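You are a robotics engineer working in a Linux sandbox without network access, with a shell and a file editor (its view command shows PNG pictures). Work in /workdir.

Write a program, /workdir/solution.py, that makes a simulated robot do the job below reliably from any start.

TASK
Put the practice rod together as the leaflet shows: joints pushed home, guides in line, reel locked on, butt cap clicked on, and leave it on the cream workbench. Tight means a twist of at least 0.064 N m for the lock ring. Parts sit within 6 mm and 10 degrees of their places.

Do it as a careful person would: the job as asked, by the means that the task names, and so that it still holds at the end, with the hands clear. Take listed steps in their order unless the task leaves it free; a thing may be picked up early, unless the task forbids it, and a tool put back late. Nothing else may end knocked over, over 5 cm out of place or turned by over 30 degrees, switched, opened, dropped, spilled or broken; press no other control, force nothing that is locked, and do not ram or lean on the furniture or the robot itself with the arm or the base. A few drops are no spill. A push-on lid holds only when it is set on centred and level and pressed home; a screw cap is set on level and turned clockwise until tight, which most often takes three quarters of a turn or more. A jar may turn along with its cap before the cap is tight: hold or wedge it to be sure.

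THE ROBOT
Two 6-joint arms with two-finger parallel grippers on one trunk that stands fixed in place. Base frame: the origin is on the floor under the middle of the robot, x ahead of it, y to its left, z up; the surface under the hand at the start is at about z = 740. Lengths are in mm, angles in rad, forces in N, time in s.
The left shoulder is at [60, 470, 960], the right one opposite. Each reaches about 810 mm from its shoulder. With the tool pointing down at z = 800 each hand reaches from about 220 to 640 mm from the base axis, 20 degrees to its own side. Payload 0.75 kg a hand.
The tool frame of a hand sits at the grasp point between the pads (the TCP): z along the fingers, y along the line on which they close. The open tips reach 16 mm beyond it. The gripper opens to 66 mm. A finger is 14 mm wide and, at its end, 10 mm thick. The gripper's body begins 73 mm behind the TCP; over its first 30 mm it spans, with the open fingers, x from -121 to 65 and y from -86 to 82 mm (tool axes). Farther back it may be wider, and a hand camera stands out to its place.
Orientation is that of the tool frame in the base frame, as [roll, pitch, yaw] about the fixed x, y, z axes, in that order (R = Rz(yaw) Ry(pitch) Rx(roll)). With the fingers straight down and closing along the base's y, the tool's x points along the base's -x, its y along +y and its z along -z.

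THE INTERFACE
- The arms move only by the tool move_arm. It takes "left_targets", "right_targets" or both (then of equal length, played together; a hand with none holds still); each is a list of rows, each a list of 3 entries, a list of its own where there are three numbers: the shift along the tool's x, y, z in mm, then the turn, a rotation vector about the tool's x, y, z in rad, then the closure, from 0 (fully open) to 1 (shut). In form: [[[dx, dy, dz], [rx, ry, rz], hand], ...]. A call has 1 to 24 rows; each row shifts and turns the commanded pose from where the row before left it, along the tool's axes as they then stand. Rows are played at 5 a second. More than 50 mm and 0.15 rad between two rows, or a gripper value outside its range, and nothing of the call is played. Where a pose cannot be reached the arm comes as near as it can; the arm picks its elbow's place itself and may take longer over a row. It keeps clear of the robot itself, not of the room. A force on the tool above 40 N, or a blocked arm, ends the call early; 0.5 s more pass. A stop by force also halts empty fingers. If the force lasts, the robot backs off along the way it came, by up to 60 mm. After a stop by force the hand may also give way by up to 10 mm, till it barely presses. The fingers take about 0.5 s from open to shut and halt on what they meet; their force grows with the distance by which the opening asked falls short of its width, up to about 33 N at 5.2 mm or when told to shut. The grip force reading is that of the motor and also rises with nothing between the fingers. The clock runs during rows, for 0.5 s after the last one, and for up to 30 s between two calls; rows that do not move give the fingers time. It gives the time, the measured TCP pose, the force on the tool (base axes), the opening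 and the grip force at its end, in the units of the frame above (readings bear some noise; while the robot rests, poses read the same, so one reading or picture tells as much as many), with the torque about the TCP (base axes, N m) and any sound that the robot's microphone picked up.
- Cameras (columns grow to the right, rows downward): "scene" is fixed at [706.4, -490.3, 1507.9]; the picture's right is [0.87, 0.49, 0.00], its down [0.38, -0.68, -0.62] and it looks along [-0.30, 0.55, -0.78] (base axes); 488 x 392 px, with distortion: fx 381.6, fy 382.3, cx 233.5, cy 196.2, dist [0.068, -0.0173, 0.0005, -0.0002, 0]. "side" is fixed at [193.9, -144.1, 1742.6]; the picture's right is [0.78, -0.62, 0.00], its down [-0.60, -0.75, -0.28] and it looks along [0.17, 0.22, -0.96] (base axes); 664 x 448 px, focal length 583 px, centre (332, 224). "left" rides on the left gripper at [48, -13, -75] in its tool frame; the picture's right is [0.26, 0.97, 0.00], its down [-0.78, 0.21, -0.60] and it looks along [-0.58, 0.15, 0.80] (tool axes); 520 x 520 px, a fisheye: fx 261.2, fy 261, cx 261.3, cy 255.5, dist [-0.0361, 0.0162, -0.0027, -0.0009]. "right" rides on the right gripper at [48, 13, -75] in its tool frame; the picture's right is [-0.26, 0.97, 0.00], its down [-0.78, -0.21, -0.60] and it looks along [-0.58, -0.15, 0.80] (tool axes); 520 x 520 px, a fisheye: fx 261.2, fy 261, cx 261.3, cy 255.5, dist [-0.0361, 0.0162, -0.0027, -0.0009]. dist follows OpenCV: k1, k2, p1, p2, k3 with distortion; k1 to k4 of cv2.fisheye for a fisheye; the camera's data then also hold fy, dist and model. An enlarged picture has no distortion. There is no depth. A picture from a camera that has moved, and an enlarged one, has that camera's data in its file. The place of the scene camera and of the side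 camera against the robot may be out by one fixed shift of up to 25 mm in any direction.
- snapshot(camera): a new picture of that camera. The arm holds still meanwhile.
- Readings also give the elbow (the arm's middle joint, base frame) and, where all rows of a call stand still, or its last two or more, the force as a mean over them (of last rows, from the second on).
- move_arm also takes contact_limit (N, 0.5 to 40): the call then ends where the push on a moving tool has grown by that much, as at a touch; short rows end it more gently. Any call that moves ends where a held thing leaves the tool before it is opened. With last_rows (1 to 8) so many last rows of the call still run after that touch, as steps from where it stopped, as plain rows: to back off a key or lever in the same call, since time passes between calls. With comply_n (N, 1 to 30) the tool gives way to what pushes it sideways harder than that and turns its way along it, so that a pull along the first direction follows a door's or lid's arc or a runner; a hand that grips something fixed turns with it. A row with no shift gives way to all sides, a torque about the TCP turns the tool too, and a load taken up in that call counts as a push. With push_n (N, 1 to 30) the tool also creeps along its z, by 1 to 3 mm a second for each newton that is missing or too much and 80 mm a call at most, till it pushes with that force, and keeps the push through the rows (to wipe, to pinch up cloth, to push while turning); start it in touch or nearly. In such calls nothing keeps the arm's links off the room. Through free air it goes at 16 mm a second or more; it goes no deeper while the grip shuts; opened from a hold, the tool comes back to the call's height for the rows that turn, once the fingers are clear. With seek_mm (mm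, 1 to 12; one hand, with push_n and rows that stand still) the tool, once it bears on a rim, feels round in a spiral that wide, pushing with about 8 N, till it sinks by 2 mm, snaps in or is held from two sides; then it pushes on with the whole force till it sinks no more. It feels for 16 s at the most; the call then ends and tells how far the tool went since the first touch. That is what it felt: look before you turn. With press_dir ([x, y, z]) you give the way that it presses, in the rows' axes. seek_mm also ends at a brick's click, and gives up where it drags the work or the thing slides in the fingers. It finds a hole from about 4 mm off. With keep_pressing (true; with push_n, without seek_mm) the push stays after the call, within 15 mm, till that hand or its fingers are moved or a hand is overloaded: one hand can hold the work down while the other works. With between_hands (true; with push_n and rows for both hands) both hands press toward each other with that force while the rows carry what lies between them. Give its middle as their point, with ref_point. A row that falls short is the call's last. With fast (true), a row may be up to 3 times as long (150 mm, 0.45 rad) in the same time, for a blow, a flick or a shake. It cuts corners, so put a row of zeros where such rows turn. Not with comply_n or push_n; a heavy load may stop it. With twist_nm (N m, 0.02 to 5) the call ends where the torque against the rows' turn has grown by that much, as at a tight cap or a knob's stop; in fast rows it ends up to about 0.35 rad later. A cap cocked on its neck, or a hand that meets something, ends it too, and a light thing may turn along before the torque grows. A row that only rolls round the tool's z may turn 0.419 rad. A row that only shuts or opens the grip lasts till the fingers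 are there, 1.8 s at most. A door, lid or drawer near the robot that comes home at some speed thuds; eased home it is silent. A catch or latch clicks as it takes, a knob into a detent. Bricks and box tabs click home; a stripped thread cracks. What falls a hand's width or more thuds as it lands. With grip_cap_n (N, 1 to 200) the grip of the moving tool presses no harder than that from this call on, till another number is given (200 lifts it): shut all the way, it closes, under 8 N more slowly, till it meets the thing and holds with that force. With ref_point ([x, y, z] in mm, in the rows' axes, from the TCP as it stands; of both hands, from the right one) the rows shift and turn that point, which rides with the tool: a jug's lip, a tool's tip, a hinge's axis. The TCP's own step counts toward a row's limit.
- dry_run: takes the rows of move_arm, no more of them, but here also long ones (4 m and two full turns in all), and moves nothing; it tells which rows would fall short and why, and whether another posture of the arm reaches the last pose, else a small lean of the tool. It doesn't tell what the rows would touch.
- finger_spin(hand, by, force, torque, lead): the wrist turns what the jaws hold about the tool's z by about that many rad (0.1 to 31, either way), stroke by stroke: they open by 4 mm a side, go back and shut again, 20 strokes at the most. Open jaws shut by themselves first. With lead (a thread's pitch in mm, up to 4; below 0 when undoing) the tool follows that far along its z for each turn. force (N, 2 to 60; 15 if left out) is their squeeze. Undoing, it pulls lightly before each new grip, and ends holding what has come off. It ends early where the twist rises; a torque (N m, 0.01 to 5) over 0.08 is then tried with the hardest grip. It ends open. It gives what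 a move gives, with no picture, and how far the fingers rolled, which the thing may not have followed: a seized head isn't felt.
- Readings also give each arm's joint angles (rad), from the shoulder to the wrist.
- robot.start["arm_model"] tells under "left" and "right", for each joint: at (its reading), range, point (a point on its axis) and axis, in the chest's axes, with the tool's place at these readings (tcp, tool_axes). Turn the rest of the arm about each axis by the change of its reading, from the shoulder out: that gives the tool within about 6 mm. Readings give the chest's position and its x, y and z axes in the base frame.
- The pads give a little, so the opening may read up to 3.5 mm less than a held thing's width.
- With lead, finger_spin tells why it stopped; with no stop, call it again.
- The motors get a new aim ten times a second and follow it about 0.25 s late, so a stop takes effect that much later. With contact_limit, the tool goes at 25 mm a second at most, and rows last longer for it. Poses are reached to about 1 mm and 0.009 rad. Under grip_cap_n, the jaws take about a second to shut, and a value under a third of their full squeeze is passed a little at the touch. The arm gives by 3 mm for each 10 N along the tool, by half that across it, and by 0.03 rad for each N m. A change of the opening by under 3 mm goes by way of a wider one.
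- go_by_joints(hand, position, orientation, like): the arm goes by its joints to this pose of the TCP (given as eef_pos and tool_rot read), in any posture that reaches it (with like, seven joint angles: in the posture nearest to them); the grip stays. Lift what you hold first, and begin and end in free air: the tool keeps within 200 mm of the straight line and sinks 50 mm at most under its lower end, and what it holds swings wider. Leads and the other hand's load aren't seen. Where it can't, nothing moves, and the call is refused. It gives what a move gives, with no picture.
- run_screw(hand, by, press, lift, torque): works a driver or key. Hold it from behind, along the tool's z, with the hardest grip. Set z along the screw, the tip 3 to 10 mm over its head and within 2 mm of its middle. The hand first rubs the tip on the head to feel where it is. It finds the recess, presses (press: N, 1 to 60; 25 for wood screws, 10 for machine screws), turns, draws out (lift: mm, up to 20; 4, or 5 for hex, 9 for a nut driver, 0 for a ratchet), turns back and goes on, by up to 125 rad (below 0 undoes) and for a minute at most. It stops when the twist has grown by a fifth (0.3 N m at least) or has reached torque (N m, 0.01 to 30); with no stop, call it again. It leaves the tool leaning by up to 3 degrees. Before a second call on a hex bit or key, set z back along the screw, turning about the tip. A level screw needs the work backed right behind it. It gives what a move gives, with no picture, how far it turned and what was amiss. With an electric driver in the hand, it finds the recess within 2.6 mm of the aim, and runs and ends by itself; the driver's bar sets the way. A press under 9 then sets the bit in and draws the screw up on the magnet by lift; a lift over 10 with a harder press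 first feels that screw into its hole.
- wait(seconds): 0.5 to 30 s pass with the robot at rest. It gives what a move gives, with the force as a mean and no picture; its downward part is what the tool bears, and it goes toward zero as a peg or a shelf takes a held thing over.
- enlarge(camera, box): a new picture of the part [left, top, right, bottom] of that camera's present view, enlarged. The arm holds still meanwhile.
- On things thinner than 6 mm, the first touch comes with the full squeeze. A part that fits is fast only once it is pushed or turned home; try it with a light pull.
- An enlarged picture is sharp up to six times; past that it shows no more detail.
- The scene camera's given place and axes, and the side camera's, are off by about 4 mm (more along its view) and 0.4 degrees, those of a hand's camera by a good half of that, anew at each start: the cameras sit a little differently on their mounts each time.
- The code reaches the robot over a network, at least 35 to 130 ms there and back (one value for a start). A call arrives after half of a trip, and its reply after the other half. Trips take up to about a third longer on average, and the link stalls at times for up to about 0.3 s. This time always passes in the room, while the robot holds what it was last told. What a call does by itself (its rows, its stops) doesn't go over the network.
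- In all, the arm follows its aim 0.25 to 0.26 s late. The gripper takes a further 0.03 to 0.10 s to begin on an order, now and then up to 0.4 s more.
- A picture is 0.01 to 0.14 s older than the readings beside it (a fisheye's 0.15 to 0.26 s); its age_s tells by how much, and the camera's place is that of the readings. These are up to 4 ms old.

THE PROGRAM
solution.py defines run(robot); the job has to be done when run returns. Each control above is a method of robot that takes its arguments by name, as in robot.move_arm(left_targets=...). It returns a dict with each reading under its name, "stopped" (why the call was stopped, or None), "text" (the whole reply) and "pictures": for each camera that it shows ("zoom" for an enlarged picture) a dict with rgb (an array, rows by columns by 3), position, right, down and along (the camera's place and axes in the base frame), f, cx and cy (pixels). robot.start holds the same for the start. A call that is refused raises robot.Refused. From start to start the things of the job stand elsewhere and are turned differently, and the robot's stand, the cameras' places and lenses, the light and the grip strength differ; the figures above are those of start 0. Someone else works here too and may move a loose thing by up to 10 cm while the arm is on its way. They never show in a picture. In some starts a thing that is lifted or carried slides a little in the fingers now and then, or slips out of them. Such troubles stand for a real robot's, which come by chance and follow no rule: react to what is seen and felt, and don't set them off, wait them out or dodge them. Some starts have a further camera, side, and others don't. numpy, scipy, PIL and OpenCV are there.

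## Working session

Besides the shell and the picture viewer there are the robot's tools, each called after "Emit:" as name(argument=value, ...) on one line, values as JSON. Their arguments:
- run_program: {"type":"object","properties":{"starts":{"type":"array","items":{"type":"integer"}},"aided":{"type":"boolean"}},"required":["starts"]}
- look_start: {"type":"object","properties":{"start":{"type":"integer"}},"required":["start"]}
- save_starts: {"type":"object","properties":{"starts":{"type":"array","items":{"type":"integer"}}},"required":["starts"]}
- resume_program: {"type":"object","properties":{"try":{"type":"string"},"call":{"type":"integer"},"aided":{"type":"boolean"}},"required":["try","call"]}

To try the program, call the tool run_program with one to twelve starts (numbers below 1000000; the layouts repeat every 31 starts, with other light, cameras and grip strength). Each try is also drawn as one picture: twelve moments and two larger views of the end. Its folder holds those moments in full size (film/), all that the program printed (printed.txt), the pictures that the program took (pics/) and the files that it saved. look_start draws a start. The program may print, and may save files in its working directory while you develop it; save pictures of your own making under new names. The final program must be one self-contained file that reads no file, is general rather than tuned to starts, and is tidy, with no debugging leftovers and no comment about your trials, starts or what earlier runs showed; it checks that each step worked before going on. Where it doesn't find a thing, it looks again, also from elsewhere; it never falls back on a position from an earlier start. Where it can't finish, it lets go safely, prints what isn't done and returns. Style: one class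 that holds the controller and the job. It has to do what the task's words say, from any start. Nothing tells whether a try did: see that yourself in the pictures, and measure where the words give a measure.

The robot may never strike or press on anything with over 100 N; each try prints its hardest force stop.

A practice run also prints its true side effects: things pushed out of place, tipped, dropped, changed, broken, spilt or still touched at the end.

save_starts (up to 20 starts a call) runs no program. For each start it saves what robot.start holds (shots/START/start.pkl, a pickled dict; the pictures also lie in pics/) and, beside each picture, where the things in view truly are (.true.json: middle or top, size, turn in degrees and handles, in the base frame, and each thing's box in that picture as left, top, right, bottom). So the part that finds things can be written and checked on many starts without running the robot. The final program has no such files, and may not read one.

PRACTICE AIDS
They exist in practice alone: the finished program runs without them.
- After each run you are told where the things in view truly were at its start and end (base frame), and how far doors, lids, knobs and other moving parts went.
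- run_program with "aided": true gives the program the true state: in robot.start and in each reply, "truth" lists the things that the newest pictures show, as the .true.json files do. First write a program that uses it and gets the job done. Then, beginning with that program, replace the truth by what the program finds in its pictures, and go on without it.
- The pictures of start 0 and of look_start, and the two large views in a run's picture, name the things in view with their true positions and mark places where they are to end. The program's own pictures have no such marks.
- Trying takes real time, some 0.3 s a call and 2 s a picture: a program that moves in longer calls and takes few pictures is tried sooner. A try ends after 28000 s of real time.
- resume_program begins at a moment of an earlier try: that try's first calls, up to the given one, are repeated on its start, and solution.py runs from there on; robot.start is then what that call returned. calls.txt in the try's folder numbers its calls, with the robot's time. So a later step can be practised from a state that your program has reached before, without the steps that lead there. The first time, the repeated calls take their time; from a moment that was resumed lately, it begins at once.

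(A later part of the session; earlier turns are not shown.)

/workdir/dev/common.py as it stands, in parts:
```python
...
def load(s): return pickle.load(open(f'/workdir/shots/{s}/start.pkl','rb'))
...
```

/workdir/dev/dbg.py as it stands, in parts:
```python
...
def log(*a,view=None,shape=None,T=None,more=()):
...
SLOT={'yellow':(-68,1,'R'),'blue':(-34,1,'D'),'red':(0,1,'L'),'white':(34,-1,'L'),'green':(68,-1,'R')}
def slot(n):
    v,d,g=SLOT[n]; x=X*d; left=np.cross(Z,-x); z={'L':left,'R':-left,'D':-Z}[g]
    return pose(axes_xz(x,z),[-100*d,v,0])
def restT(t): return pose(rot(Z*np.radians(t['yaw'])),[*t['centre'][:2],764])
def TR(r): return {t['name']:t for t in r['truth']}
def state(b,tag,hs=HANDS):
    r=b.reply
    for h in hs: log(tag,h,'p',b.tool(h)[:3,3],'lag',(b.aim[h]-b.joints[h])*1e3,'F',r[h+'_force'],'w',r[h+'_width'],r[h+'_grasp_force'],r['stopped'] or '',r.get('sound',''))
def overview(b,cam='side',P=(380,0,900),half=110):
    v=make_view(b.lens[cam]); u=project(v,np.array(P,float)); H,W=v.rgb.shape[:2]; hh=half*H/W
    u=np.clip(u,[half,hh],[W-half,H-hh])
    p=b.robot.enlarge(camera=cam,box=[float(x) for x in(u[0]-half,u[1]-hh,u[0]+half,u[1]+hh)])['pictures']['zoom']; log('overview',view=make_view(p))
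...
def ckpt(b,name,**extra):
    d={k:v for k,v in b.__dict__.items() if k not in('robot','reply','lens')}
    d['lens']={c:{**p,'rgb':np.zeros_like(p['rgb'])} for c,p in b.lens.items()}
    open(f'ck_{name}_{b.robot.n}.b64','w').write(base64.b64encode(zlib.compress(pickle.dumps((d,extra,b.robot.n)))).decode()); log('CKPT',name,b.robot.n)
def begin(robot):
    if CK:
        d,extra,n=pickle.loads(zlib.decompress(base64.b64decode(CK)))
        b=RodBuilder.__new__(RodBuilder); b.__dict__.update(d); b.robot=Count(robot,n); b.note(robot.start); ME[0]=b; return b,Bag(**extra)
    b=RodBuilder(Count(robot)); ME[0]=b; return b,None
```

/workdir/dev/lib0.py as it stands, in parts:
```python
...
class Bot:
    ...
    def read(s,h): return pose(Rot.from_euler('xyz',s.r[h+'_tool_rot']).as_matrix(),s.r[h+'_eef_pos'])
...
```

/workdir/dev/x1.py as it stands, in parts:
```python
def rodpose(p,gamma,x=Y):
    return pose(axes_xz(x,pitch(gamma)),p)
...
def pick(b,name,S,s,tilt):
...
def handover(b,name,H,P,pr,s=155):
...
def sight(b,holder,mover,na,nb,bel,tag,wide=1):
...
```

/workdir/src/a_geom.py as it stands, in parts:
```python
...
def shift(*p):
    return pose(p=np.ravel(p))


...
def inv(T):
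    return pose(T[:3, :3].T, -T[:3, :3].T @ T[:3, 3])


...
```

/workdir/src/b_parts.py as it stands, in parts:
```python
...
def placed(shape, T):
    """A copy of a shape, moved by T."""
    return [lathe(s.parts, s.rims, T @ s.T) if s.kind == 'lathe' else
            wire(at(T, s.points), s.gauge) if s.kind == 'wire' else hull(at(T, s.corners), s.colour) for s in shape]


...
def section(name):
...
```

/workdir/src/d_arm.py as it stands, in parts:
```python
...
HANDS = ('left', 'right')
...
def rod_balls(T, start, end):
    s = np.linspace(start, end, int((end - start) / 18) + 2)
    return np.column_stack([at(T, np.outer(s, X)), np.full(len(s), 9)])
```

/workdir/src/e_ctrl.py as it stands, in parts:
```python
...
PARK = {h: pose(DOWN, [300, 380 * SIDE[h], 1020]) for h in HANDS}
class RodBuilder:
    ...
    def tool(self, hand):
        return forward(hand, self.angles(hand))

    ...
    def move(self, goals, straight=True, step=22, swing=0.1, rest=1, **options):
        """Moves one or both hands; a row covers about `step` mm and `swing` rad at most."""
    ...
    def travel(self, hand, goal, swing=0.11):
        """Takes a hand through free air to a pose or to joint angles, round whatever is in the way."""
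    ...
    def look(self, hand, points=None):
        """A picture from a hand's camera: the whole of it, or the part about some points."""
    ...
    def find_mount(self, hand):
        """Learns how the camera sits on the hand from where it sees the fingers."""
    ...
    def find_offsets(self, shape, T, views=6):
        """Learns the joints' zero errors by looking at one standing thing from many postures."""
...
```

```bash
cd /workdir; cat src/d_arm.py src/e_ctrl.py
```

```text
# ---------------------------------------------------------------- the arms

HANDS = ('left', 'right')
OTHER = {'left': 'right', 'right': 'left'}
SIDE = {'left': 1, 'right': -1}
SHOULDER = {h: np.array([60, 470 * SIDE[h], 960.0]) for h in HANDS}
UPPER, FORE, WRIST, KINK = 305.85, 300.0, 199.75, 0.19595
LIMITS = np.array([(-3.05, 3.05), (-1.81, 1.22), (0.04, 3.10), (-3.05, 3.05), (-1.83, 2.19), (-3.05, 3.05)])
PAD = np.array([3.3, 0, 5.0])


def turn(axis, a):
    c, s, R = np.cos(a), np.sin(a), np.eye(3)
    i, k = (axis + 1) % 3, (axis + 2) % 3
    R[i, i], R[i, k], R[k, i], R[k, k] = c, -s, s, c
    return R


def links(hand, q):
    """Elbow, wrist and tool pose at the joint angles q."""
    base = turn(2, q[0])
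    elbow = SHOULDER[hand] + UPPER * (base @ turn(1, q[1] + KINK))[:, 2]
    fore = base @ turn(1, q[1] + q[2] - np.pi / 2)
    wrist = elbow + FORE * fore[:, 0]
    R = fore @ turn(0, q[3]) @ turn(1, q[4]) @ turn(0, q[5]) @ turn(1, np.pi / 2)
    return elbow, wrist, pose(R, wrist + WRIST * R[:, 2])


def forward(hand, q):
    return links(hand, q)[2]


def postures(hand, T, margin=0.0):
    """The joint angles, elbow up, that put the tool at T."""
    w = T[:3, 3] - WRIST * T[:3, 2] - SHOULDER[hand]
    d = norm(w)
    if not 60 < d < UPPER + FORE - 2 - 100 * margin:
        return []
    q0 = np.arctan2(w[1], w[0])
    q1 = np.arccos(w[2] / d) - np.arccos((UPPER ** 2 + d * d - FORE ** 2) / (2 * UPPER * d)) - KINK
    q2 = np.pi + KINK - np.arccos((UPPER ** 2 + FORE ** 2 - d * d) / (2 * UPPER * FORE))
    M = (turn(2, q0) @ turn(1, q1 + q2 - np.pi / 2)).T @ T[:3, :3]
    found = []
    for flip in (1, -1):
        q3, q4 = np.arctan2(flip * M[1, 2], -flip * M[2, 2]), flip * np.arccos(np.clip(M[0, 2], -1, 1))
        N = (turn(0, q3) @ turn(1, q4)).T @ M
        q = np.array([q0, q1, q2, q3, q4, np.arctan2(N[1, 0], -N[2, 0])])
        if (q > LIMITS[:, 0] + margin).all() and (q < LIMITS[:, 1] - margin).all() and abs(q4) > 3 * margin:
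            found.append(q)
    return found


def gap(A, B):
    """Shift and turn that lead from pose A to pose B, in the outer frame's axes."""
    return np.r_[B[:3, 3] - A[:3, 3], rotvec(B[:3, :3] @ A[:3, :3].T)]


def between(A, B, t):
    d = t * gap(A, B)
    return pose(rot(d[3:]) @ A[:3, :3], A[:3, 3] + d[:3])


def grasp(part, s, way, facing, tilt=0.0, pad=PAD):
    """The tool pose that holds a rod part at s, reaching in along `way`.

    The hand's camera lies toward the butt (facing 1) or toward the tip (-1); the fingers
    lean that way by `tilt`.
    """
    R = axes_xz(facing * part[:3, 0], way) @ turn(1, tilt)
    return pose(R, at(part, s * X) - R @ pad)


def balls(hand, q, width, load=()):
    """Balls (x, y, z, radius) that cover an arm, and balls that cover what it holds."""
    elbow, wrist, T = links(hand, q)
    body = [(3, side * (width / 2 + y), z, r) for side in (-1, 1)
            for y, z, r in ((2, 10, 7), (6, -3, 12), (12, -22, 18), (24, -48, 26))]
    body += [(0, y, -88, 34 - abs(y) / 8) for y in (-62, -31, 0, 31, 62)]
    body += [(50, -13 * SIDE[hand], -80, 18), (-92, 0, -96, 33), (-50, 0, -105, 24), (0, 0, -125, 38), (0, 0, -162, 38)]
    body, load = np.array(body), np.reshape(load, (-1, 4))
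    arm = np.vstack([np.linspace([*wrist, 42], [*elbow, 42], 8), np.linspace([*elbow, 55], [*SHOULDER[hand], 60], 6)])
    return (np.vstack([np.column_stack([at(T, body[:, :3]), body[:, 3]]), arm]),
            np.column_stack([at(T, load[:, :3]), load[:, 3]]))


def apart(a, b):
    """The least distance between two sets of balls."""
    if not len(a) or not len(b):
        return 1e3
    return (norm(a[:, None, :3] - b[None, :, :3]) - a[:, None, 3] - b[None, :, 3]).min()


def room_clearance(B, back):
    """How far balls stay from the things on the bench, the robot's deck, the leaflet and the next benches."""
    x, y, z, r = B.T
    deck = np.hypot(np.maximum(x - 195, 0), np.maximum(z - 832, 0))
    leaflet = np.maximum((back - x + 0.45 * (z - 740)) * 0.91, z - 1010)
    beside = np.maximum(620 - abs(y), z - 1020)
    return (np.min([z - 780, deck, leaflet, beside, 850 - x], 0) - r).min()


def rod_balls(T, start, end):
    s = np.linspace(start, end, int((end - start) / 18) + 2)
    return np.column_stack([at(T, np.outer(s, X)), np.full(len(s), 9)])


MOUNT = {'left': pose(rot([-0.5441, -0.4184, 1.2642]), [48, -13, -75.3]),
         'right': pose(rot([-0.4489, -0.582, 1.7593]), [48, 13, -75.3])}
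DOWN = axes_xz(-X, -Z)
PARK = {h: pose(DOWN, [300, 380 * SIDE[h], 1020]) for h in HANDS}


class RodBuilder:
    """The controller of both arms, and the job."""

    def __init__(self, robot):
        self.robot = robot
        self.joints, self.width = {}, {}
        self.note(robot.start)
        self.aim = dict(self.joints)
        self.offset = {h: np.zeros(6) for h in HANDS}
        self.lag = {h: np.array([[-3, -24, -9, -3, -3, -3], [3, 10, 6, 3, 3, 3]]) * 1e-3 for h in HANDS}
        self.trend = {h: np.zeros(6) for h in HANDS}
        self.closure = {h: 0.0 for h in HANDS}
        self.mount = dict(MOUNT)
        self.load = {h: () for h in HANDS}
        self.back = 590.0
        self.lens = robot.start['pictures']

    # ------------------------------------------------------------- moving

    def note(self, reply):
        self.reply = reply
        for h in HANDS:
            sign = np.array([-SIDE[h], 1, 1, -SIDE[h], 1, -SIDE[h]])
            self.joints[h] = np.array(reply[h + '_joint angles'])[[0, 1, 3, 4, 5, 6]] * sign
            self.width[h] = reply[h + '_width']

    def angles(self, hand):
        return self.joints[hand] + self.offset[hand]

    def tool(self, hand):
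        return forward(hand, self.angles(hand))

    def posture(self, hand, T, near=None):
        near = self.angles(hand) if near is None else near
        found = postures(hand, T)
        if not found:
            raise RuntimeError(f'the {hand} hand cannot reach {T[:3, 3].round()}')
        return min(found, key=lambda q: abs(q - near).sum() + 2 * (q[4] < 0))

    def path(self, hand, goal, straight, start=None):
        """Joint angles on the way to a pose or to given joint angles."""
        q = self.angles(hand) if start is None else start
        if not straight:
            return np.linspace(q, goal if goal.ndim == 1 else self.posture(hand, goal, q), 25)
        here, way = forward(hand, q), [q]
        for t in np.linspace(0, 1, 25)[1:]:
            way.append(min(postures(hand, between(here, goal, t)) or [way[-1]], key=lambda p: abs(p - way[-1]).sum()))
        return np.array(way)

    def rows(self, hand, way):
        """Rows that lead through the joint angles, each joint aimed ahead by what its friction holds it back."""
        rows, last, (low, high) = [], self.angles(hand), self.lag[hand]
        for q in way:
            self.trend[hand] = np.clip(self.trend[hand] + (q - last) / 0.0015, -1, 1)
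            aim = q - self.offset[hand] + (high + low + self.trend[hand] * (high - low)) / 2
            step = inv(forward(hand, self.aim[hand])) @ forward(hand, aim)
            rows.append([step[:3, 3].tolist(), rotvec(step[:3, :3]).tolist(), self.closure[hand]])
            self.aim[hand], last = aim, q
        return rows

    def play(self, ways, rest=1, **options):
        """Leads the hands through joint angles, one set a row. Gives the reason of a stop, if any."""
        count = len(next(iter(ways.values()))) + rest
        ways = {h: np.vstack([way] + [way[-1]] * rest) for h, way in ways.items()}
        before = dict(self.joints)
        for i in range(0, count, 24):
            rows = {h + '_targets': self.rows(h, way[i:i + 24]) for h, way in ways.items()}
            self.note(self.robot.move_arm(**rows, **options))
            if self.reply['stopped'] or 'out of reach' in self.reply['text']:
                self.aim.update({h: self.joints[h].copy() for h in ways})
                log('STOP', self.reply['stopped'] or 'fell short')
                return self.reply['stopped'] or 'fell short'
        for h in ways if not options else ():
            for k in np.flatnonzero((abs(self.joints[h] - before[h]) > 0.015) & (abs(self.trend[h]) == 1)):
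                side = int(self.trend[h][k] > 0)
                self.lag[h][side, k] += 0.3 * (self.aim[h][k] - self.joints[h][k] - self.lag[h][side, k])

    def move(self, goals, straight=True, step=22, swing=0.1, rest=1, **options):
        """Moves one or both hands; a row covers about `step` mm and `swing` rad at most."""
        ways = {h: self.path(h, goal, straight) for h, goal in goals.items()}
        count = 2
        for h, way in ways.items():
            poses = [forward(h, q) for q in way]
            d = np.array([gap(a, b) for a, b in zip(poses, poses[1:])])
            count = max(count, 24 * norm(d[:, :3]).max() / step, 24 * norm(d[:, 3:]).max() / swing,
                        24 * abs(np.diff(way, axis=0)).max() / 0.2)
        t = np.linspace(0, 24, int(np.ceil(count)) + 1)[1:]
        return self.play({h: np.column_stack([np.interp(t, range(25), c) for c in way.T]) for h, way in ways.items()},
                         rest, **options)

    def clearance(self, hand, way):
        """The least room that an arm and its load have at each of these joint angles."""
        other = OTHER[hand]
        still = np.vstack(balls(other, self.angles(other), self.width[other], self.load[other]))
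        width, room = max(self.width[hand], 66 * (1 - self.closure[hand])), []
        for q in way:
            arm, load = balls(hand, q, width, self.load[hand])
            both = np.vstack([arm[:-3], load])
            room.append(min(apart(both, still), apart(load, arm[-14:]), room_clearance(both, self.back)))
        return np.array(room)

    def travel(self, hand, goal, swing=0.11):
        """Takes a hand through free air to a pose or to joint angles, round whatever is in the way."""
        start, end = self.angles(hand), goal if goal.ndim == 1 else self.posture(hand, goal)
        ends = self.clearance(hand, (start, end))
        weight = np.array([3, 3, 2.5, 1, 1, 0.6])

        def free(stops):
            way = np.vstack([np.linspace(a, b, int(norm((b - a) * weight) / 0.12) + 2) for a, b in zip(stops, stops[1:])])
            need = np.minimum(20, np.minimum(*[c - 3 + 25 * norm((way - q) * weight) for c, q in zip(ends, (start, end))]))
            return all((self.clearance(hand, way[k::5]) >= need[k::5]).all() for k in (2, 0, 4, 1, 3))

        dice, routes = np.random.default_rng(2), [[start, end]]
        for k in range(600):
            shares = ([0.5], [0.1], [0.9], [0.15, 0.85])[k % 4]
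            common = dice.standard_normal(6) * dice.uniform(0.3, 2) / weight
            vias = [start + t * (end - start) + common + dice.standard_normal(6) * 0.2 / weight for t in shares]
            routes.append([start, *np.clip(vias, LIMITS[:, 0] + 0.1, LIMITS[:, 1] - 0.1), end])
        routes.sort(key=lambda stops: norm(np.diff(stops, axis=0) * weight).sum())
        route = next(filter(free, routes), None)
        if route is None:
            raise RuntimeError(f'no free way for the {hand} hand {ends}')
        log('travel', hand, len(route), ends)
        for q in route[1:]:
            if self.move({hand: q}, straight=False, step=28, swing=swing, rest=1):
                raise RuntimeError(f'the {hand} hand was stopped on its way')

    def grip(self, hand, width, rows=4, **options):
        """Opens or shuts the fingers while the arm stands."""
        self.closure[hand] = float(np.clip(1 - width / 66, 0, 1))
        self.note(self.robot.move_arm(**{hand + '_targets': [[[0, 0, 0], [0, 0, 0], self.closure[hand]]] * rows},
                                      **options))

    # ------------------------------------------------------------- seeing

    def eye(self, hand):
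        return self.tool(hand) @ self.mount[hand]

    def look(self, hand, points=None):
        """A picture from a hand's camera: the whole of it, or the part about some points."""
        if points is not None:
            uv = project(make_view(self.lens[hand], self.eye(hand)), np.array(points))
            half = max(44, np.ptp(uv, axis=0).max() / 2 + 12)
            if half < 130:
                u, v = np.clip((uv.min(0) + uv.max(0)) / 2, half, 520 - half)
                box = [float(x) for x in (u - half, v - half, u + half, v + half)]
                return make_view(self.robot.enlarge(camera=hand, box=box)['pictures']['zoom'], self.eye(hand))
        return make_view(self.robot.snapshot(camera=hand)['pictures'][hand], self.eye(hand))

    def screens(self):
        return [(self.tool(h), fingers(self.width[h])) for h in HANDS]

    def find_mount(self, hand):
        """Learns how the camera sits on the hand from where it sees the fingers."""
        view = self.look(hand)
        view.T = MOUNT[hand]
        seen = fit([view], finger_outline(self.width[hand]), np.eye(4), shift(view.T[:3, 3]),
                   (2.8, 2.2, 3.2, 0.2, 0.2, 0.2))
        self.mount[hand] = inv(seen.T) @ MOUNT[hand]
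        return seen.edges > 0.75

    def sight_poses(self, hand, target, count):
        """Postures that show a target and together tell the most about the joints' zero errors."""
        dice, choices = np.random.default_rng(1), []
        while len(choices) < 80:
            R = turn(1, dice.uniform(-1.5, 0.4)) @ turn(0, dice.uniform(-0.5, 0.5)) @ DOWN @ turn(2, dice.uniform(-2, 2))
            T = pose(R, dice.uniform((260, -170, 900), (480, 170, 1040)) + Y * max(0, SIDE[hand]) * 160)
            view = make_view(self.lens[hand], T @ self.mount[hand])
            clear = not any(hides(f, self.mount[hand][:3, 3], at(inv(T), [target]))[0] for f in fingers(40))
            steep = unit(view.T[:3, 3] - target)[2] > 0.45
            if clear and steep and norm(project(view, target) - view.c) < 160:
                choices += [q for q in postures(hand, T, 0.12) if q[4] > 0 and abs(q[3]) < 2.2
                            and self.clearance(hand, [q])[0] > 25]
        known, chosen = np.eye(6) * 1e-2, []
        gains = [np.column_stack([gap(forward(hand, q), forward(hand, q + d)) * [1, 1, 1, 200, 200, 200]
                                  for d in np.eye(6) * 1e-3]) for q in choices]
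        for _ in range(count):
            i = max(range(len(choices)), key=lambda i: np.linalg.slogdet(known + gains[i].T @ gains[i])[1])
            known += gains[i].T @ gains[i]
            gains.pop(i)
            chosen.append(choices.pop(i))
        return sorted(chosen, key=lambda q: q[5])

    def find_offsets(self, shape, T, views=6):
        """Learns the joints' zero errors by looking at one standing thing from many postures."""
        seen = []
        corners = [(x, y, 0) for x in (-110, 110) for y in (-85, 85)]
        for hand in HANDS:
            for q in self.sight_poses(hand, T[:3, 3], views):
                self.travel(hand, q)
                view = self.look(hand, at(T, corners))
                found = fit([view], shape, T, view.T, (8, 8, 8, 3, 3, 3), self.screens(), step=4)
                found = fit([view], shape, found.T, found.T, (4, 4, 4, 3, 3, 3), self.screens(), step=4)
                log('cal', hand, q, found.edges, found.colour, gap(T, found.T) * S6, view=view, shape=shape, T=found.T)
                if found.edges > 0.5:
                    seen.append((hand, self.joints[hand], inv(self.tool(hand)) @ found.T))
            self.travel(hand, PARK[hand])

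        def misfit(x):
            place = pose(turn(2, x[14]) @ T[:3, :3], T[:3, 3] + [x[12], x[13], 0])
            errors = [gap(forward(h, q + x[6 * HANDS.index(h):][:6]), place @ inv(M)) / [1.5, 1.5, 1.5, .007, .007, .007]
                      for h, q, M in seen]
            return np.concatenate(errors + [x[:12] / np.tile([0.015, 0.015, 0.015, 0.04, 0.04, 0.04], 2)])

        best = least_squares(misfit, np.zeros(15), loss='soft_l1', f_scale=2, x_scale='jac')
        log('offsets', best.x[:12] / DEG, best.x[12:] / [1, 1, DEG], '\n', best.fun[:-12].reshape(-1, 6))
        self.offset = {'left': best.x[:6], 'right': best.x[6:12]}
        return pose(turn(2, best.x[14]) @ T[:3, :3], T[:3, 3] + [*best.x[12:14], 0])
```

```bash
cd /workdir; cat dev/mk.sh dev/dbg.py dev/x1.py dev/e7.py dev/d.py dev/V.py
```

```text
#!/bin/bash
cd /workdir; cat src/[a-f]_*.py dev/dbg.py > solution.py
if [ -n "$2" ]; then echo "CK='$(cat $2)'" >> solution.py; else echo "CK=None" >> solution.py; fi
cat $(for f in ${1//,/ }; do echo dev/$f; done) >> solution.py; python3 -c "import ast;ast.parse(open('/workdir/solution.py').read())"


import pickle, os
np.set_printoptions(precision=2,suppress=True,linewidth=200)
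S6=np.array([1,1,1,1/DEG,1/DEG,1/DEG]); _N=[0]; ME=[None]
def _draw(view,shape,T,screens=(),step=2.,im=None,col=(255,0,255)):
    if im is None: im=view.rgb.astype(np.uint8).copy()
    e,k=marks(view,shape,T,screens,step)
    for u in project(view,at(T,e[:,:3])): cv2.circle(im,tuple(int(round(x*16)) for x in u),12,col,-1,cv2.LINE_AA,4)
    return im
def log(*a,view=None,shape=None,T=None,more=()):
    t=''
    if view is not None:
        im=view.rgb.astype(np.uint8).copy()
        for sh,TT in ([(shape,T)] if shape is not None else [])+list(more): im=_draw(view,sh,TT,ME[0].screens() if ME[0] else (),im=im)
        _N[0]+=1; t='[%d]'%_N[0]; cv2.imwrite('d%03d.jpg'%_N[0],im[...,::-1],[1,92])
        pickle.dump(dict(rgb=view.rgb.astype(np.uint8),T=view.T,model=view.model,dist=view.dist,f=view.f,c=view.c,fitT=T,more=[m[1] for m in more],tag=a[0],
                         tools={h:ME[0].tool(h) for h in HANDS},width=dict(ME[0].width)),open('d%03d.pkl'%_N[0],'wb'))
    with open('log.txt','a') as f: print('%6.1f'%ME[0].reply['clock'],t,*[('%.2f'%x if isinstance(x,(float,np.floating)) else x) for x in a],file=f)
SLOT={'yellow':(-68,1,'R'),'blue':(-34,1,'D'),'red':(0,1,'L'),'white':(34,-1,'L'),'green':(68,-1,'R')}
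def slot(n):
    v,d,g=SLOT[n]; x=X*d; left=np.cross(Z,-x); z={'L':left,'R':-left,'D':-Z}[g]
    return pose(axes_xz(x,z),[-100*d,v,0])
def restT(t): return pose(rot(Z*np.radians(t['yaw'])),[*t['centre'][:2],764])
def TR(r): return {t['name']:t for t in r['truth']}
def state(b,tag,hs=HANDS):
    r=b.reply
    for h in hs: log(tag,h,'p',b.tool(h)[:3,3],'lag',(b.aim[h]-b.joints[h])*1e3,'F',r[h+'_force'],'w',r[h+'_width'],r[h+'_grasp_force'],r['stopped'] or '',r.get('sound',''))
def overview(b,cam='side',P=(380,0,900),half=110):
    v=make_view(b.lens[cam]); u=project(v,np.array(P,float)); H,W=v.rgb.shape[:2]; hh=half*H/W
    u=np.clip(u,[half,hh],[W-half,H-hh])
    p=b.robot.enlarge(camera=cam,box=[float(x) for x in(u[0]-half,u[1]-hh,u[0]+half,u[1]+hh)])['pictures']['zoom']; log('overview',view=make_view(p))
import base64, zlib
class Count:
    def __init__(s,r,n=0): s.r=r; s.n=n; s.start=r.start; s.Refused=r.Refused
    def __getattr__(s,k):
        f=getattr(s.r,k)
        def g(**kw):
            s.n+=1; o=f(**kw)
            with open('texts.txt','a') as t: print(s.n,k,{a:b for a,b in kw.items() if 'targets' not in a},'\n'.join(l for l in o['text'].split('\n') if not l.startswith(('left_','right_','chest','truth')))[:400].replace('\n',' | '),file=t)
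            return o
        return g
def ckpt(b,name,**extra):
    d={k:v for k,v in b.__dict__.items() if k not in('robot','reply','lens')}
    d['lens']={c:{**p,'rgb':np.zeros_like(p['rgb'])} for c,p in b.lens.items()}
    open(f'ck_{name}_{b.robot.n}.b64','w').write(base64.b64encode(zlib.compress(pickle.dumps((d,extra,b.robot.n)))).decode()); log('CKPT',name,b.robot.n)
def begin(robot):
    if CK:
        d,extra,n=pickle.loads(zlib.decompress(base64.b64decode(CK)))
        b=RodBuilder.__new__(RodBuilder); b.__dict__.update(d); b.robot=Count(robot,n); b.note(robot.start); ME[0]=b; return b,Bag(**extra)
    b=RodBuilder(Count(robot)); ME[0]=b; return b,None
def rodpose(p,gamma,x=Y):
    return pose(axes_xz(x,pitch(gamma)),p)
def pitch(a): return np.array([np.sin(a*DEG),0,-np.cos(a*DEG)])
def see(b,h,name,T,spread,tag,pts=None,frame=None):
    v=b.look(h,pts); sh=section(name); f=fit([v],sh,T,T@shift(100,0,0) if frame is None else frame,spread,b.screens())
    log(tag,h,name,f.edges,f.colour,'d',gap(T,f.T)*S6,'doubt',f.doubt,view=v,shape=sh,T=f.T); return f.T
def pick(b,name,S,s,tilt):
    G=lambda S:grasp(S,s,-Z,-1,tilt*DEG)
    b.closure['left']=0
    b.move({'left':shift(0,0,130)@G(S)},straight=False,step=28)
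    b.move({'left':shift(0,0,45)@G(S)},rest=2)
    S=see(b,'left',name,S,(3,3,3,4,1,1),'pick1')
    b.grip('left',28)
    b.move({'left':shift(0,0,18)@G(S)},step=10,rest=2); log('err',gap(shift(0,0,18)@G(S),b.tool('left'))*S6)
    S=see(b,'left',name,S,(1.5,1.5,1.5,2,.5,.5),'pick2')
    b.move({'left':G(S)},step=5,rest=2); log('err',gap(G(S),b.tool('left'))*S6)
    S=see(b,'left',name,S,(1.5,1.5,1.5,2,.5,.5),'pick3')
    H=inv(b.tool('left'))@S; log('before closing',at(H,s*X)-PAD)
    b.grip('left',0); state(b,'closed',['left'])
    b.move({'left':shift(0,0,40)@b.tool('left')},step=8); state(b,'lifted',['left'])
    T=b.tool('left'); S=see(b,'left',name,T@H,(1.5,1.5,1.5,2,2,2),'held',frame=T@shift(PAD)); H=inv(T)@S; log('held at',at(H,s*X)-PAD,H[:3,0])
    b.move({'left':shift(0,0,120)@b.tool('left')})
    return H
def handover(b,name,H,P,pr,s=155):
    b.move({'left':P@inv(H)},straight=False); state(b,'presented',['left'])
    P=b.tool('left')@H; G=grasp(P,s,pitch(pr),1,15*DEG); b.closure['right']=.4
    b.move({'right':G@shift(0,-0,-90)},straight=False)
    b.move({'right':G@shift(0,0,-30)},rest=2); state(b,'right near',['right'])
    P=see(b,'right',name,P,(4,4,4,3,2,2),'over1')
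    G=grasp(P,s,pitch(pr),1,15*DEG)
    b.grip('right',26)
    b.move({'right':G},step=8,rest=2); state(b,'right in',['right'])
    P=see(b,'right',name,P,(1.5,1.5,1.5,2,1,1),'over2'); HR=inv(b.tool('right'))@P; log('before closing',at(HR,s*X)-PAD,HR[:3,0])
    overview(b,P=at(P,s*X))
    b.grip('right',0); state(b,'both')
    b.grip('left',30); state(b,'left open')
    b.move({'left':b.tool('left')@shift(0,0,-30)}); state(b,'left back')
    see(b,'left',name,P,(3,3,3,5,2,2),'after')
    T=b.tool('right'); P=see(b,'right',name,T@HR,(1.5,1.5,1.5,2,2,2),'after',frame=T@shift(PAD))
    b.move({'left':b.tool('left')@shift(0,0,-50)})
    return inv(T)@P
def sight(b,holder,mover,na,nb,bel,tag,wide=1):
    N=[];E=[];out=[]
    for c in (holder,mover):
        A=b.tool(holder)@bel[c][0]; B=b.tool(mover)@bel[c][1]
        v=b.look(c,[at(A,168*X),at(B,32*X)])
        sa,sb=section(na),section(nb)
        fa=fit([v],sa,A,A@shift(185,0,0),np.array((1.5,1.5,1.5,.1,1.5,1.5))*(wide if c!=holder else 1),b.screens(),step=1)
        fb=fit([v],sb,B,B@shift(15,0,0),np.array((1.5,1.5,1.5,.1,1.5,1.5))*(wide if c==holder else 1),b.screens(),step=1)
        bel[c]=[inv(b.tool(holder))@fa.T,inv(b.tool(mover))@fb.T]
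        m=at(fa.T,200*X); ax=fa.T[:3,0]; n=unit(np.cross(ax,m-v.T[:3,3])); d=fb.T[:3,3]-m
        log(tag,c,'q %.2f %.2f n %d %d'%(fa.edges,fb.edges,fa.count,fb.count),'rel',d,'dir',(fb.T[:3,0]-ax)/DEG,'n',n,view=v,shape=sa,T=fa.T,more=[(sb,fb.T)])
        N.append(n); E.append((n@d,n@fb.T[:3,0])); out.append((ax,ax@d))
    ax,along=out[0]; sol=np.linalg.solve(np.array(N+[ax]),np.array(E+[(0,0)]))
    log(tag,'=> along',along,'lateral',sol[:,0],'dir',sol[:,1]/DEG)
    return ax,along,sol[:,0],sol[:,1]
def run(robot):
    b,k=begin(robot)
    b.move(PARK,straight=False,step=28)
    for h in HANDS: log(h,b.find_mount(h),b.mount[h][:3,3])
    ALL=sum([placed(section(n),slot(n)) for n in SLOT],[])
    R0=b.find_offsets(ALL,restT(TR(robot.start)['section rest']))
    ckpt(b,'cal',R0=R0)
    H=pick(b,'red',R0@slot('red'),78,0)
    HR=handover(b,'red',H,rodpose([350,-130,930],190),0)
    A=rodpose([380,-230,920],-90)
    b.move({'right':A@inv(HR)},straight=False); state(b,'holder',['right'])
    b.move({'left':pose(axes_xz(-Y,-Z),[380,150,1000])},straight=False)
    HL=pick(b,'yellow',R0@slot('yellow'),78,22)
    A=b.tool('right')@HR
    b.move({'left':A@shift(260,0,0)@inv(HL)},straight=False)
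    b.move({'left':A@shift(208,0,0)@inv(HL)},step=10,rest=2); state(b,'near')
    ckpt(b,'near',R0=R0,HR=HR,HL=HL)
    overview(b)
    bel={c:[HR,HL] for c in HANDS}
    sight(b,'right','left','red','yellow',bel,'j',2.5)
    b.look('left'); b.look('right')
import sys,glob,cv2,numpy as np
from common import sheet
runs=sorted(glob.glob('/workdir/runs/*')); r=runs[int(sys.argv[1])] if sys.argv[1][0]=='-' else glob.glob('/workdir/runs/'+sys.argv[1]+'*')[0]
cols=int(sys.argv[2]); sc=float(sys.argv[3]); idx=[]; ims=[]
for a in sys.argv[4:]:
    if '-' in a: x,y=a.split('-'); idx+=range(int(x),int(y)+1)
    else: idx.append(int(a))
for i in idx:
    im=cv2.imread(f'{r}/d{i:03d}.jpg')
    if im is None: continue
    im=cv2.resize(im[...,::-1],None,fx=sc,fy=sc,interpolation=cv2.INTER_AREA if sc<1 else cv2.INTER_CUBIC); cv2.putText(im,str(i),(5,20),0,.7,(0,255,255),2); ims.append(im)
sheet(ims,cols,'/workdir/v/s1.png')
import sys,pickle,glob,json,time
from PIL import Image
for f in ('a_geom','b_parts','c_vis','d_arm'): exec(open(f'/workdir/src/{f}.py').read())
np.set_printoptions(precision=2,suppress=True,linewidth=200)
from common import load,truth,sheet,pic,CAM
def draw(view,shape,T,screens=(),step=2.,sc=1,im=None,col=(255,0,255),gam=1):
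    if im is None: im=cv2.resize((255*(view.rgb/255)**gam).astype(np.uint8),None,fx=sc,fy=sc,interpolation=cv2.INTER_CUBIC)
    e,k=marks(view,shape,T,screens,step)
    for u in project(view,at(T,e[:,:3])): cv2.circle(im,tuple(int(round(x*16)) for x in (u+.5)*sc-.5),14,col,-1,cv2.LINE_AA,4)
    return im
def crop(im,view,shape,T,sc=1,m=20):
    e,k=marks(view,shape,T,(),2.); u=project(view,at(T,e[:,:3]))*sc
    a=np.maximum(u.min(0)-m,0).astype(int); b=(u.max(0)+m).astype(int); return im[a[1]:b[1],a[0]:b[0]]
def lab(im,t): im=np.ascontiguousarray(im); cv2.putText(im,t,(4,14),0,.5,(0,0,0),3); cv2.putText(im,t,(4,14),0,.5,(0,255,255),1); return im
import lib0
MOUNT={'left':pose(CAM['left'][:3,:3],[48,-13,-75.3]),'right':pose(CAM['right'][:3,:3],[48,13,-75.3])}
def calib(pics,h,w=66.):
    r=fit([make_view(p,MOUNT[h]) for p in pics],finger_outline(w),np.eye(4),shift(MOUNT[h][:3,3]),(2.5,1.8,2.8,.2,.2,.2))
    return inv(r.T)@MOUNT[h],r
# rest frame -> section pose
SLOT={'yellow':(-68,1,'R'),'blue':(-34,1,'D'),'red':(0,1,'L'),'white':(34,-1,'L'),'green':(68,-1,'R')}
def slot(n):
    v,d,g=SLOT[n]; x=X*d; left=np.cross(Z,-x); z={'L':left,'R':-left,'D':-Z}[g]
    return pose(axes_xz(x,z),[-100*d,v,0])
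def moved(shape,T):
    out=[]
    for s in shape:
        if s.kind=='lathe': out.append(lathe(s.parts,s.rims,T@s.T))
        elif s.kind=='wire': out.append(wire(at(T,s.points),s.gauge))
    return out
def restT(t): return pose(rot(Z*np.radians(t['yaw'])),[*t['centre'][:2],764])
```

View /workdir/start0/pics/000_side.png

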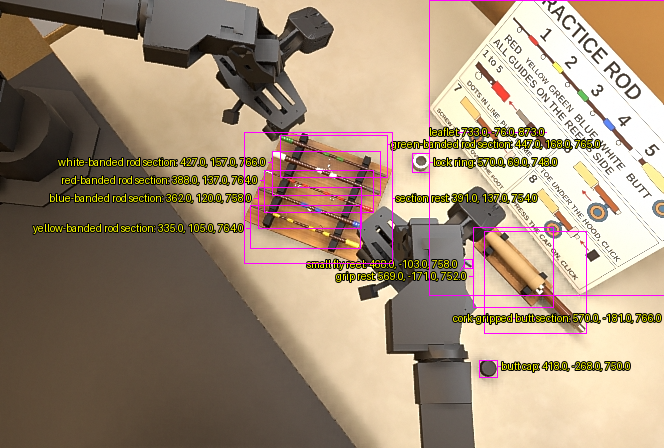

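```bash
cd /workdir; ls runs; ls runs/012_start5; cat runs/012_start5/log.txt | cut -c1-220 | tail -50; nproc; free -g; ls v pics
```

```text
003_start0
004_start2
005_start0
006_start0
007_start0
007_start4
008_start0
009_start0
010_start10
010_start14
010_start17
010_start20
010_start3
010_start6
011_start0
011_start5
012_start0
012_start5
calls.txt
ck_cal_34.b64
d001.jpg
d001.pkl
d002.jpg
d002.pkl
d003.jpg
d003.pkl
d004.jpg
d004.pkl
d005.jpg
d005.pkl
d006.jpg
d006.pkl
d007.jpg
d007.pkl
d008.jpg
d008.pkl
d009.jpg
d009.pkl
d010.jpg
d010.pkl
d011.jpg
d011.pkl
d012.jpg
d012.pkl
d013.jpg
d013.pkl
d014.jpg
d014.pkl
d015.jpg
d015.pkl
d016.jpg
d016.pkl
d017.jpg
d017.pkl
d018.jpg
d018.pkl
d019.jpg
d019.pkl
d020.jpg
d020.pkl
d021.jpg
d021.pkl
d022.jpg
d022.pkl
d023.jpg
d023.pkl
d024.jpg
d024.pkl
d025.jpg
d025.pkl
film
film.png
log.txt
pics
printed.txt
solution.py
texts.txt
 103.9  offsets [-1.98  0.01  0.04  6.77 -0.07  1.08  0.52 -0.35  0.27  0.22 -1.93  3.34] [-0.5   4.35  1.01] 
 [[ 1.11 -1.94 -0.51  1.53  1.08  1.13]
 [ 0.59  0.8   0.34 -0.71  2.18 -0.5 ]
 [ 0.28  2.65 -0.11 -1.66  0.89 -0.15]
 [-1.08 -0.79 -2.44  0.46 -0.51  0.6 ]
 [ 0.03 -1.73  2.34  0.21  1.28 -0.08]
 [-1.14  0.26  1.4  -0.26  1.42 -1.21]
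 [-0.82  2.51  1.13 -2.85  0.74 -2.36]
 [ 1.28 -0.96 -0.63  0.4   0.81 -0.02]
 [ 1.   -0.43 -1.14  0.47  0.49 -0.18]
 [-0.68  0.75  0.57 -2.16 -0.31 -0.27]
 [-0.31  1.69  0.79 -1.22  1.12 -0.95]
 [-0.17 -2.06  0.73  0.51  1.82  0.37]]
 103.9  CKPT cal 34
 109.5 [13] pick1 left red 0.90 0.51 d [ 1.24  0.05  3.2   0.38 -0.08 -0.21] doubt [0.14 0.28 0.04 3.44 0.04 0.22]
 113.6  err [ 0.21 -1.01  0.94 -0.25 -0.21  0.02]
 113.6 [14] pick2 left red 0.88 0.54 d [ 0.19 -0.37  2.23  0.45  0.01 -0.02] doubt [0.09 0.19 0.04 1.87 0.04 0.16]
 115.8  err [-0.55 -1.28  0.53 -0.04  0.   -0.13]
 115.8 [15] pick3 left red 0.89 0.55 d [-0.7  -0.44  0.38  0.14  0.1   0.13] doubt [0.09 0.15 0.03 1.8  0.03 0.14]
 115.8  before closing [0.86 0.15 0.37]
 117.8  closed left p [540.64 274.23 772.53] lag [-1.18  1.15 -0.04 -3.89 -4.98  0.4 ] F [-14.5, 5.1, 3.1] w 2.10 31.70  
 119.8  lifted left p [538.13 272.61 803.91] lag [  1.36 -35.18  -4.79  -2.02   3.69   3.16] F [-3.5, 1.7, -6.3] w 2.10 31.70  
 119.8 [16] held left red 0.79 0.29 d [-0.02  1.11 -4.33 -3.8  -0.65 -0.62] doubt [0.14 0.07 0.43 2.   0.45 0.09]
 119.8  held at [ 2.01 -0.56 -0.52] [-1.   -0.01 -0.06]
 130.4  presented left p [347.82 -45.24 926.19] lag [-7.36 -2.2  10.29 -3.84 -2.64 -4.67] F [0.3, -0.9, 2.2] w 2.10 32.30  
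 136.9  right near right p [349.92  13.22 962.85] lag [ 0.23 18.8  -0.58 -2.22 -2.9  -5.52] F [-0.3, 0.1, 3.3] w 40.00 0.00  
 136.9 [17] over1 right red 0.95 0.33 d [ 0.9  -3.11 -1.82 -0.81 -1.15 -1.69] doubt [0.1  0.06 0.24 1.52 0.24 0.07]
 140.8  right in right p [355.82  19.68 928.62] lag [ 0.02 11.06  9.93 -4.56 -8.38  8.15] F [-3.5, -7.0, 1.8] w 25.90 0.00  
 140.8 [18] over2 right red 0.93 0.49 d [-0.67  0.66 -0.71  0.92 -0.35  0.18] doubt [0.07 0.06 0.13 1.26 0.13 0.05]
 140.8  before closing [-0.01 -0.34 -1.69] [0.97 0.   0.24]
 140.8 [19] overview
 142.9  both left p [346.5  -45.5  924.27] lag [-5.36 -4.2   5.29 -7.84 -2.64 -4.67] F [1.7, 0.1, 2.1] w 2.10 32.20  
 142.9  both right p [356.33  19.7  928.05] lag [ 0.02 11.06  7.93 -2.56 -4.38  1.15] F [2.0, 2.9, 4.5] w 3.50 32.10  
 144.5  left open left p [346.31 -46.12 924.44] lag [ -5.36  -5.2    5.29 -12.84  -2.64  -4.67] F [1.0, -4.7, 0.8] w 30.00 0.10  
 144.5  left open right p [356.31  19.63 927.46] lag [ 0.02 11.06  5.93 -2.56 -2.38  1.15] F [2.0, 2.3, 2.9] w 3.40 32.40  
 145.7  left back left p [317.02 -44.74 918.26] lag [ -5.46 -29.11   9.85 -10.05  -0.19  -6.19] F [3.4, -9.4, -4.4] w 30.00 0.00  
 145.7  left back right p [356.31  19.63 927.46] lag [ 0.02 11.06  5.93 -2.56 -2.38  1.15] F [0.8, 2.5, 2.8] w 3.40 31.80  
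 145.7 [20] after left red 0.92 0.14 d [-2.7   3.6  -1.13  0.48 -0.65 -1.5 ] doubt [0.13 0.26 0.05 3.88 0.07 0.22]
 145.7 [21] after right red 0.51 0.21 d [-1.07 -0.1  -7.85  2.47  1.42 -0.18] doubt [0.1  0.07 0.25 1.3  0.42 0.32]
 152.6  holder right p [385.93 -59.1  889.18] lag [0. 0. 0. 0. 0. 0.] F [-2.6, -5.4, 0.3] w 3.40 31.80 stopped in row 23 (right hand): the force on the tool passed its limit at 40 N (the readings are from after the stop)
 158.1 [22] pick1 left yellow 0.87 0.14 d [-3.46  1.74 -0.02 -0.45 -0.91  0.84] doubt [1.37 1.36 1.84 3.43 0.56 0.44]
 160.8  err [-186.25 -300.5   163.74   80.33  -15.73 -102.25]
 160.8 [23] pick2 left yellow 0.85 0.14 d [ 0.68 -1.37 -0.08  0.02  0.01  0.11] doubt [0.76 1.09 1.22 2.   0.47 0.46]
 161.8  err [-187.13 -298.96  181.51   80.26  -15.55 -102.36]
 161.8 [24] pick3 left yellow 0.69 0.00 d [ 0.1   0.17  0.25 -0.07 -0.01  0.04] doubt [0.76 1.15 1.25 2.   0.47 0.47]
 161.8  before closing [-307.13 -128.86  223.75]
 163.7  closed left p [286.28 -31.49 947.42] lag [-7.  0.  0. 14. -2. 10.] F [-1.9, -4.8, 10.2] w 0.00 22.20  
 165.7  lifted left p [286.91 -26.73 954.41] lag [ -1.46 -67.05 -16.03  43.43  10.46  27.82] F [-1.9, -12.8, -11.9] w 0.00 21.60  
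 165.7 [25] held left yellow 0.00 0.00 d [-0. -0.  0. -0.  0. -0.] doubt [1.5 1.5 1.5 2.  2.  2. ]
 165.7  held at [-307.13 -128.86  223.75] [0.6  0.8  0.07]
2
               total        used        free      shared  buff/cache   available
Mem:               3           0           3           0           0           3
Swap:              0           0           0
pics:

v:
s1.png
s2.png
s3.png
```

```bash
cd /workdir; sed -i 's/(0, 0, -125, 38), (0, 0, -162, 38)\]/(0, 0, -125, 42), (0, 0, -162, 48)]/; s/np.linspace(\[\*wrist, 42\]/np.linspace([*wrist, 48]/' src/d_arm.py
python3 - <<'E'
import re
s=open('/workdir/dev/x1.py').read()
s=s.replace("b.move({'left':shift(0,0,130)@G(S)},straight=False,step=28)","b.travel('left',shift(0,0,130)@G(S))")
s=s.replace("    b.move({'left':shift(0,0,120)@b.tool('left')})\n    return H","    b.move({'left':shift(0,0,90)@b.tool('left')}); b.load['left']=rod_balls(H,0,200)\n    return H")
s=s.replace("b.move({'left':P@inv(H)},straight=False); state","b.travel('left',P@inv(H)); state")
s=s.replace("b.move({'right':G@shift(0,-0,-90)},straight=False)","b.travel('right',G@shift(0,-0,-70))")
s=s.replace("    b.move({'left':b.tool('left')@shift(0,0,-50)})\n","    b.move({'left':b.tool('left')@shift(0,0,-30)}); b.load['left']=(); b.load['right']=rod_balls(inv(T)@P,0,200)\n")
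open('/workdir/dev/x1.py','w').write(s)
E
cat > dev/e8.py <<'E'
def run(robot):
    b,k=begin(robot)
    b.move(PARK,straight=False,step=28)
    for h in HANDS: log(h,b.find_mount(h),b.mount[h][:3,3])
    ALL=sum([placed(section(n),slot(n)) for n in SLOT],[])
    R0=b.find_offsets(ALL,restT(TR(robot.start)['section rest']))
    ckpt(b,'cal',R0=R0)
    H=pick(b,'red',R0@slot('red'),78,0)
    HR=handover(b,'red',H,rodpose([400,-130,950],190),0)
    b.travel('left',PARK['left'])
    A=rodpose([400,-230,950],-90)
    b.travel('right',A@inv(HR)); state(b,'holder',['right'])
    HL=pick(b,'yellow',R0@slot('yellow'),78,22)
    A=b.tool('right')@HR
    b.travel('left',A@shift(250,0,0)@inv(HL))
    b.move({'left':A@shift(208,0,0)@inv(HL)},step=10,rest=2); state(b,'near')
    ckpt(b,'near',R0=R0,HR=HR,HL=HL)
    overview(b)
    bel={c:[HR,HL] for c in HANDS}
    sight(b,'right','left','red','yellow',bel,'j',2.5)
    log('l',view=b.look('left')); log('r',view=b.look('right'))
E
dev/mk.sh x1.py,e8.py
```

```text
(no output)
```

Emit:
run_program(starts=[0,5], aided=true)

```text
start 0: the program ran to its end; ended at 193 s after 87 calls; force stops 0; side effects: practice tip is still touched; practice second is still touched; picture: runs/013_start0/film.png
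truly, at the start (base frame, mm): cream workbench top [525.0, -20.0, 740.0], turned -90.0 degrees; red-banded rod section middle [388.0, 137.0, 764.0], turned -57.0 degrees; yellow-banded rod section middle [335.0, 105.0, 764.0], turned 118.0 degrees; green-banded rod section middle [447.0, 168.0, 765.0], turned -61.0 degrees; blue-banded rod section middle [362.0, 120.0, 758.0], turned 30.0 degrees; white-banded rod section middle [427.0, 157.0, 766.0], turned 121.0 degrees; cork-gripped butt section middle [570.0, -181.0, 766.0], turned -88.0 degrees; small fly reel middle [468.0, -103.0, 758.0], turned 153.0 degrees; lock ring middle [570.0, 69.0, 748.0], turned 116.0 degrees; butt cap middle [418.0, -268.0, 750.0], turned 110.0 degrees; section rest middle [391.0, 137.0, 754.0], turned -60.0 degrees; blue small fly reel spool middle [461.0, -106.0, 775.0], turned to 0.0 degrees (shut 0.0, open 360.0); blue small fly reel drag knob middle [461.0, -104.0, 743.0], turned to 0.0 degrees (shut 0.0, open 300.0); grip rest middle [569.0, -171.0, 752.0], turned -88.0 degrees; leaflet middle [733.0, -76.0, 873.0], turned -94.0 degrees
truly, at the end (base frame, mm): cream workbench top [525.0, -20.0, 740.0], turned -90.0 degrees; red-banded rod section middle [400.0, -133.0, 956.0], turned -11.0 degrees; yellow-banded rod section middle [399.0, 76.0, 955.0], turned -42.0 degrees; green-banded rod section middle [446.0, 168.0, 765.0], turned -61.0 degrees; blue-banded rod section middle [362.0, 120.0, 758.0], turned 30.0 degrees; white-banded rod section middle [427.0, 157.0, 766.0], turned 121.0 degrees; cork-gripped butt section middle [570.0, -181.0, 766.0], turned -88.0 degrees; small fly reel middle [468.0, -103.0, 758.0], turned 153.0 degrees; lock ring middle [570.0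, 69.0, 748.0], turned 116.0 degrees; butt cap middle [418.0, -268.0, 750.0], turned 110.0 degrees; blue small fly reel spool middle [461.0, -106.0, 775.0], turned to 0.0 degrees (shut 0.0, open 360.0); blue small fly reel drag knob middle [461.0, -104.0, 743.0], turned to 0.0 degrees (shut 0.0, open 300.0); section rest middle [391.0, 137.0, 754.0], turned -60.0 degrees; grip rest middle [569.0, -171.0, 752.0], turned -88.0 degrees; leaflet middle [733.0, -76.0, 873.0], turned -94.0 degrees
truly, parts that move: blue small fly reel spool turns from 0 (shut) to 360 (open) degrees: 0 at the start, 0 to 0 on the way, 0 at the end; blue small fly reel drag knob turns from 0 (shut) to 300 (open) degrees: 0 at the start, 0 to 0 on the way, 0 at the end

start 5: the program ran to its end; ended at 189 s after 86 calls; force stops 0; side effects: practice tip is still touched; practice second is still touched; picture: runs/013_start5/film.png
truly, at the start (base frame, mm): cream workbench top [675.0, -20.0, 740.0], turned -90.0 degrees; red-banded rod section middle [539.0, 255.0, 764.0], turned -79.0 degrees; yellow-banded rod section middle [479.0, 244.0, 764.0], turned 97.0 degrees; green-banded rod section middle [605.0, 262.0, 765.0], turned -82.0 degrees; blue-banded rod section middle [509.0, 248.0, 758.0], turned 8.0 degrees; white-banded rod section middle [583.0, 259.0, 766.0], turned 100.0 degrees; cork-gripped butt section middle [687.0, -274.0, 766.0], turned -74.0 degrees; small fly reel middle [588.0, -67.0, 758.0], turned 130.0 degrees; lock ring middle [452.0, -265.0, 748.0], turned -102.0 degrees; butt cap middle [469.0, -72.0, 750.0], turned 49.0 degrees; section rest middle [542.0, 253.0, 754.0], turned -82.0 degrees; blue small fly reel spool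 middle [581.0, -67.0, 775.0], turned to 0.0 degrees (shut 0.0, open 360.0)
truly, at the end (base frame, mm): cream workbench top [675.0, -20.0, 740.0], turned -90.0 degrees; red-banded rod section middle [391.0, -137.0, 953.0], turned -7.0 degrees; yellow-banded rod section middle [393.0, 70.0, 951.0], turned -84.0 degrees; green-banded rod section middle [605.0, 262.0, 765.0], turned -82.0 degrees; blue-banded rod section middle [508.0, 248.0, 758.0], turned 8.0 degrees; white-banded rod section middle [583.0, 259.0, 766.0], turned 100.0 degrees; cork-gripped butt section middle [687.0, -274.0, 766.0], turned -74.0 degrees; small fly reel middle [588.0, -67.0, 758.0], turned 130.0 degrees; lock ring middle [452.0, -265.0, 748.0], turned -102.0 degrees; butt cap middle [469.0, -72.0, 750.0], turned 49.0 degrees; blue small fly reel spool middle [581.0, -67.0, 775.0], turned to 0.0 degrees (shut 0.0, open 360.0); section rest middle [542.0, 253.0, 754.0], turned -82.0 degrees; grip rest middle [685.0, -264.0, 752.0], turned -74.0 degrees
truly, parts that move: blue small fly reel spool turns from 0 (shut) to 360 (open) degrees: 0 at the start, 0 to 0 on the way, 0 at the end; blue small fly reel drag knob turns from 0 (shut) to 300 (open) degrees: 0 at the start, 0 to 0 on the way, 0 at the end
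```

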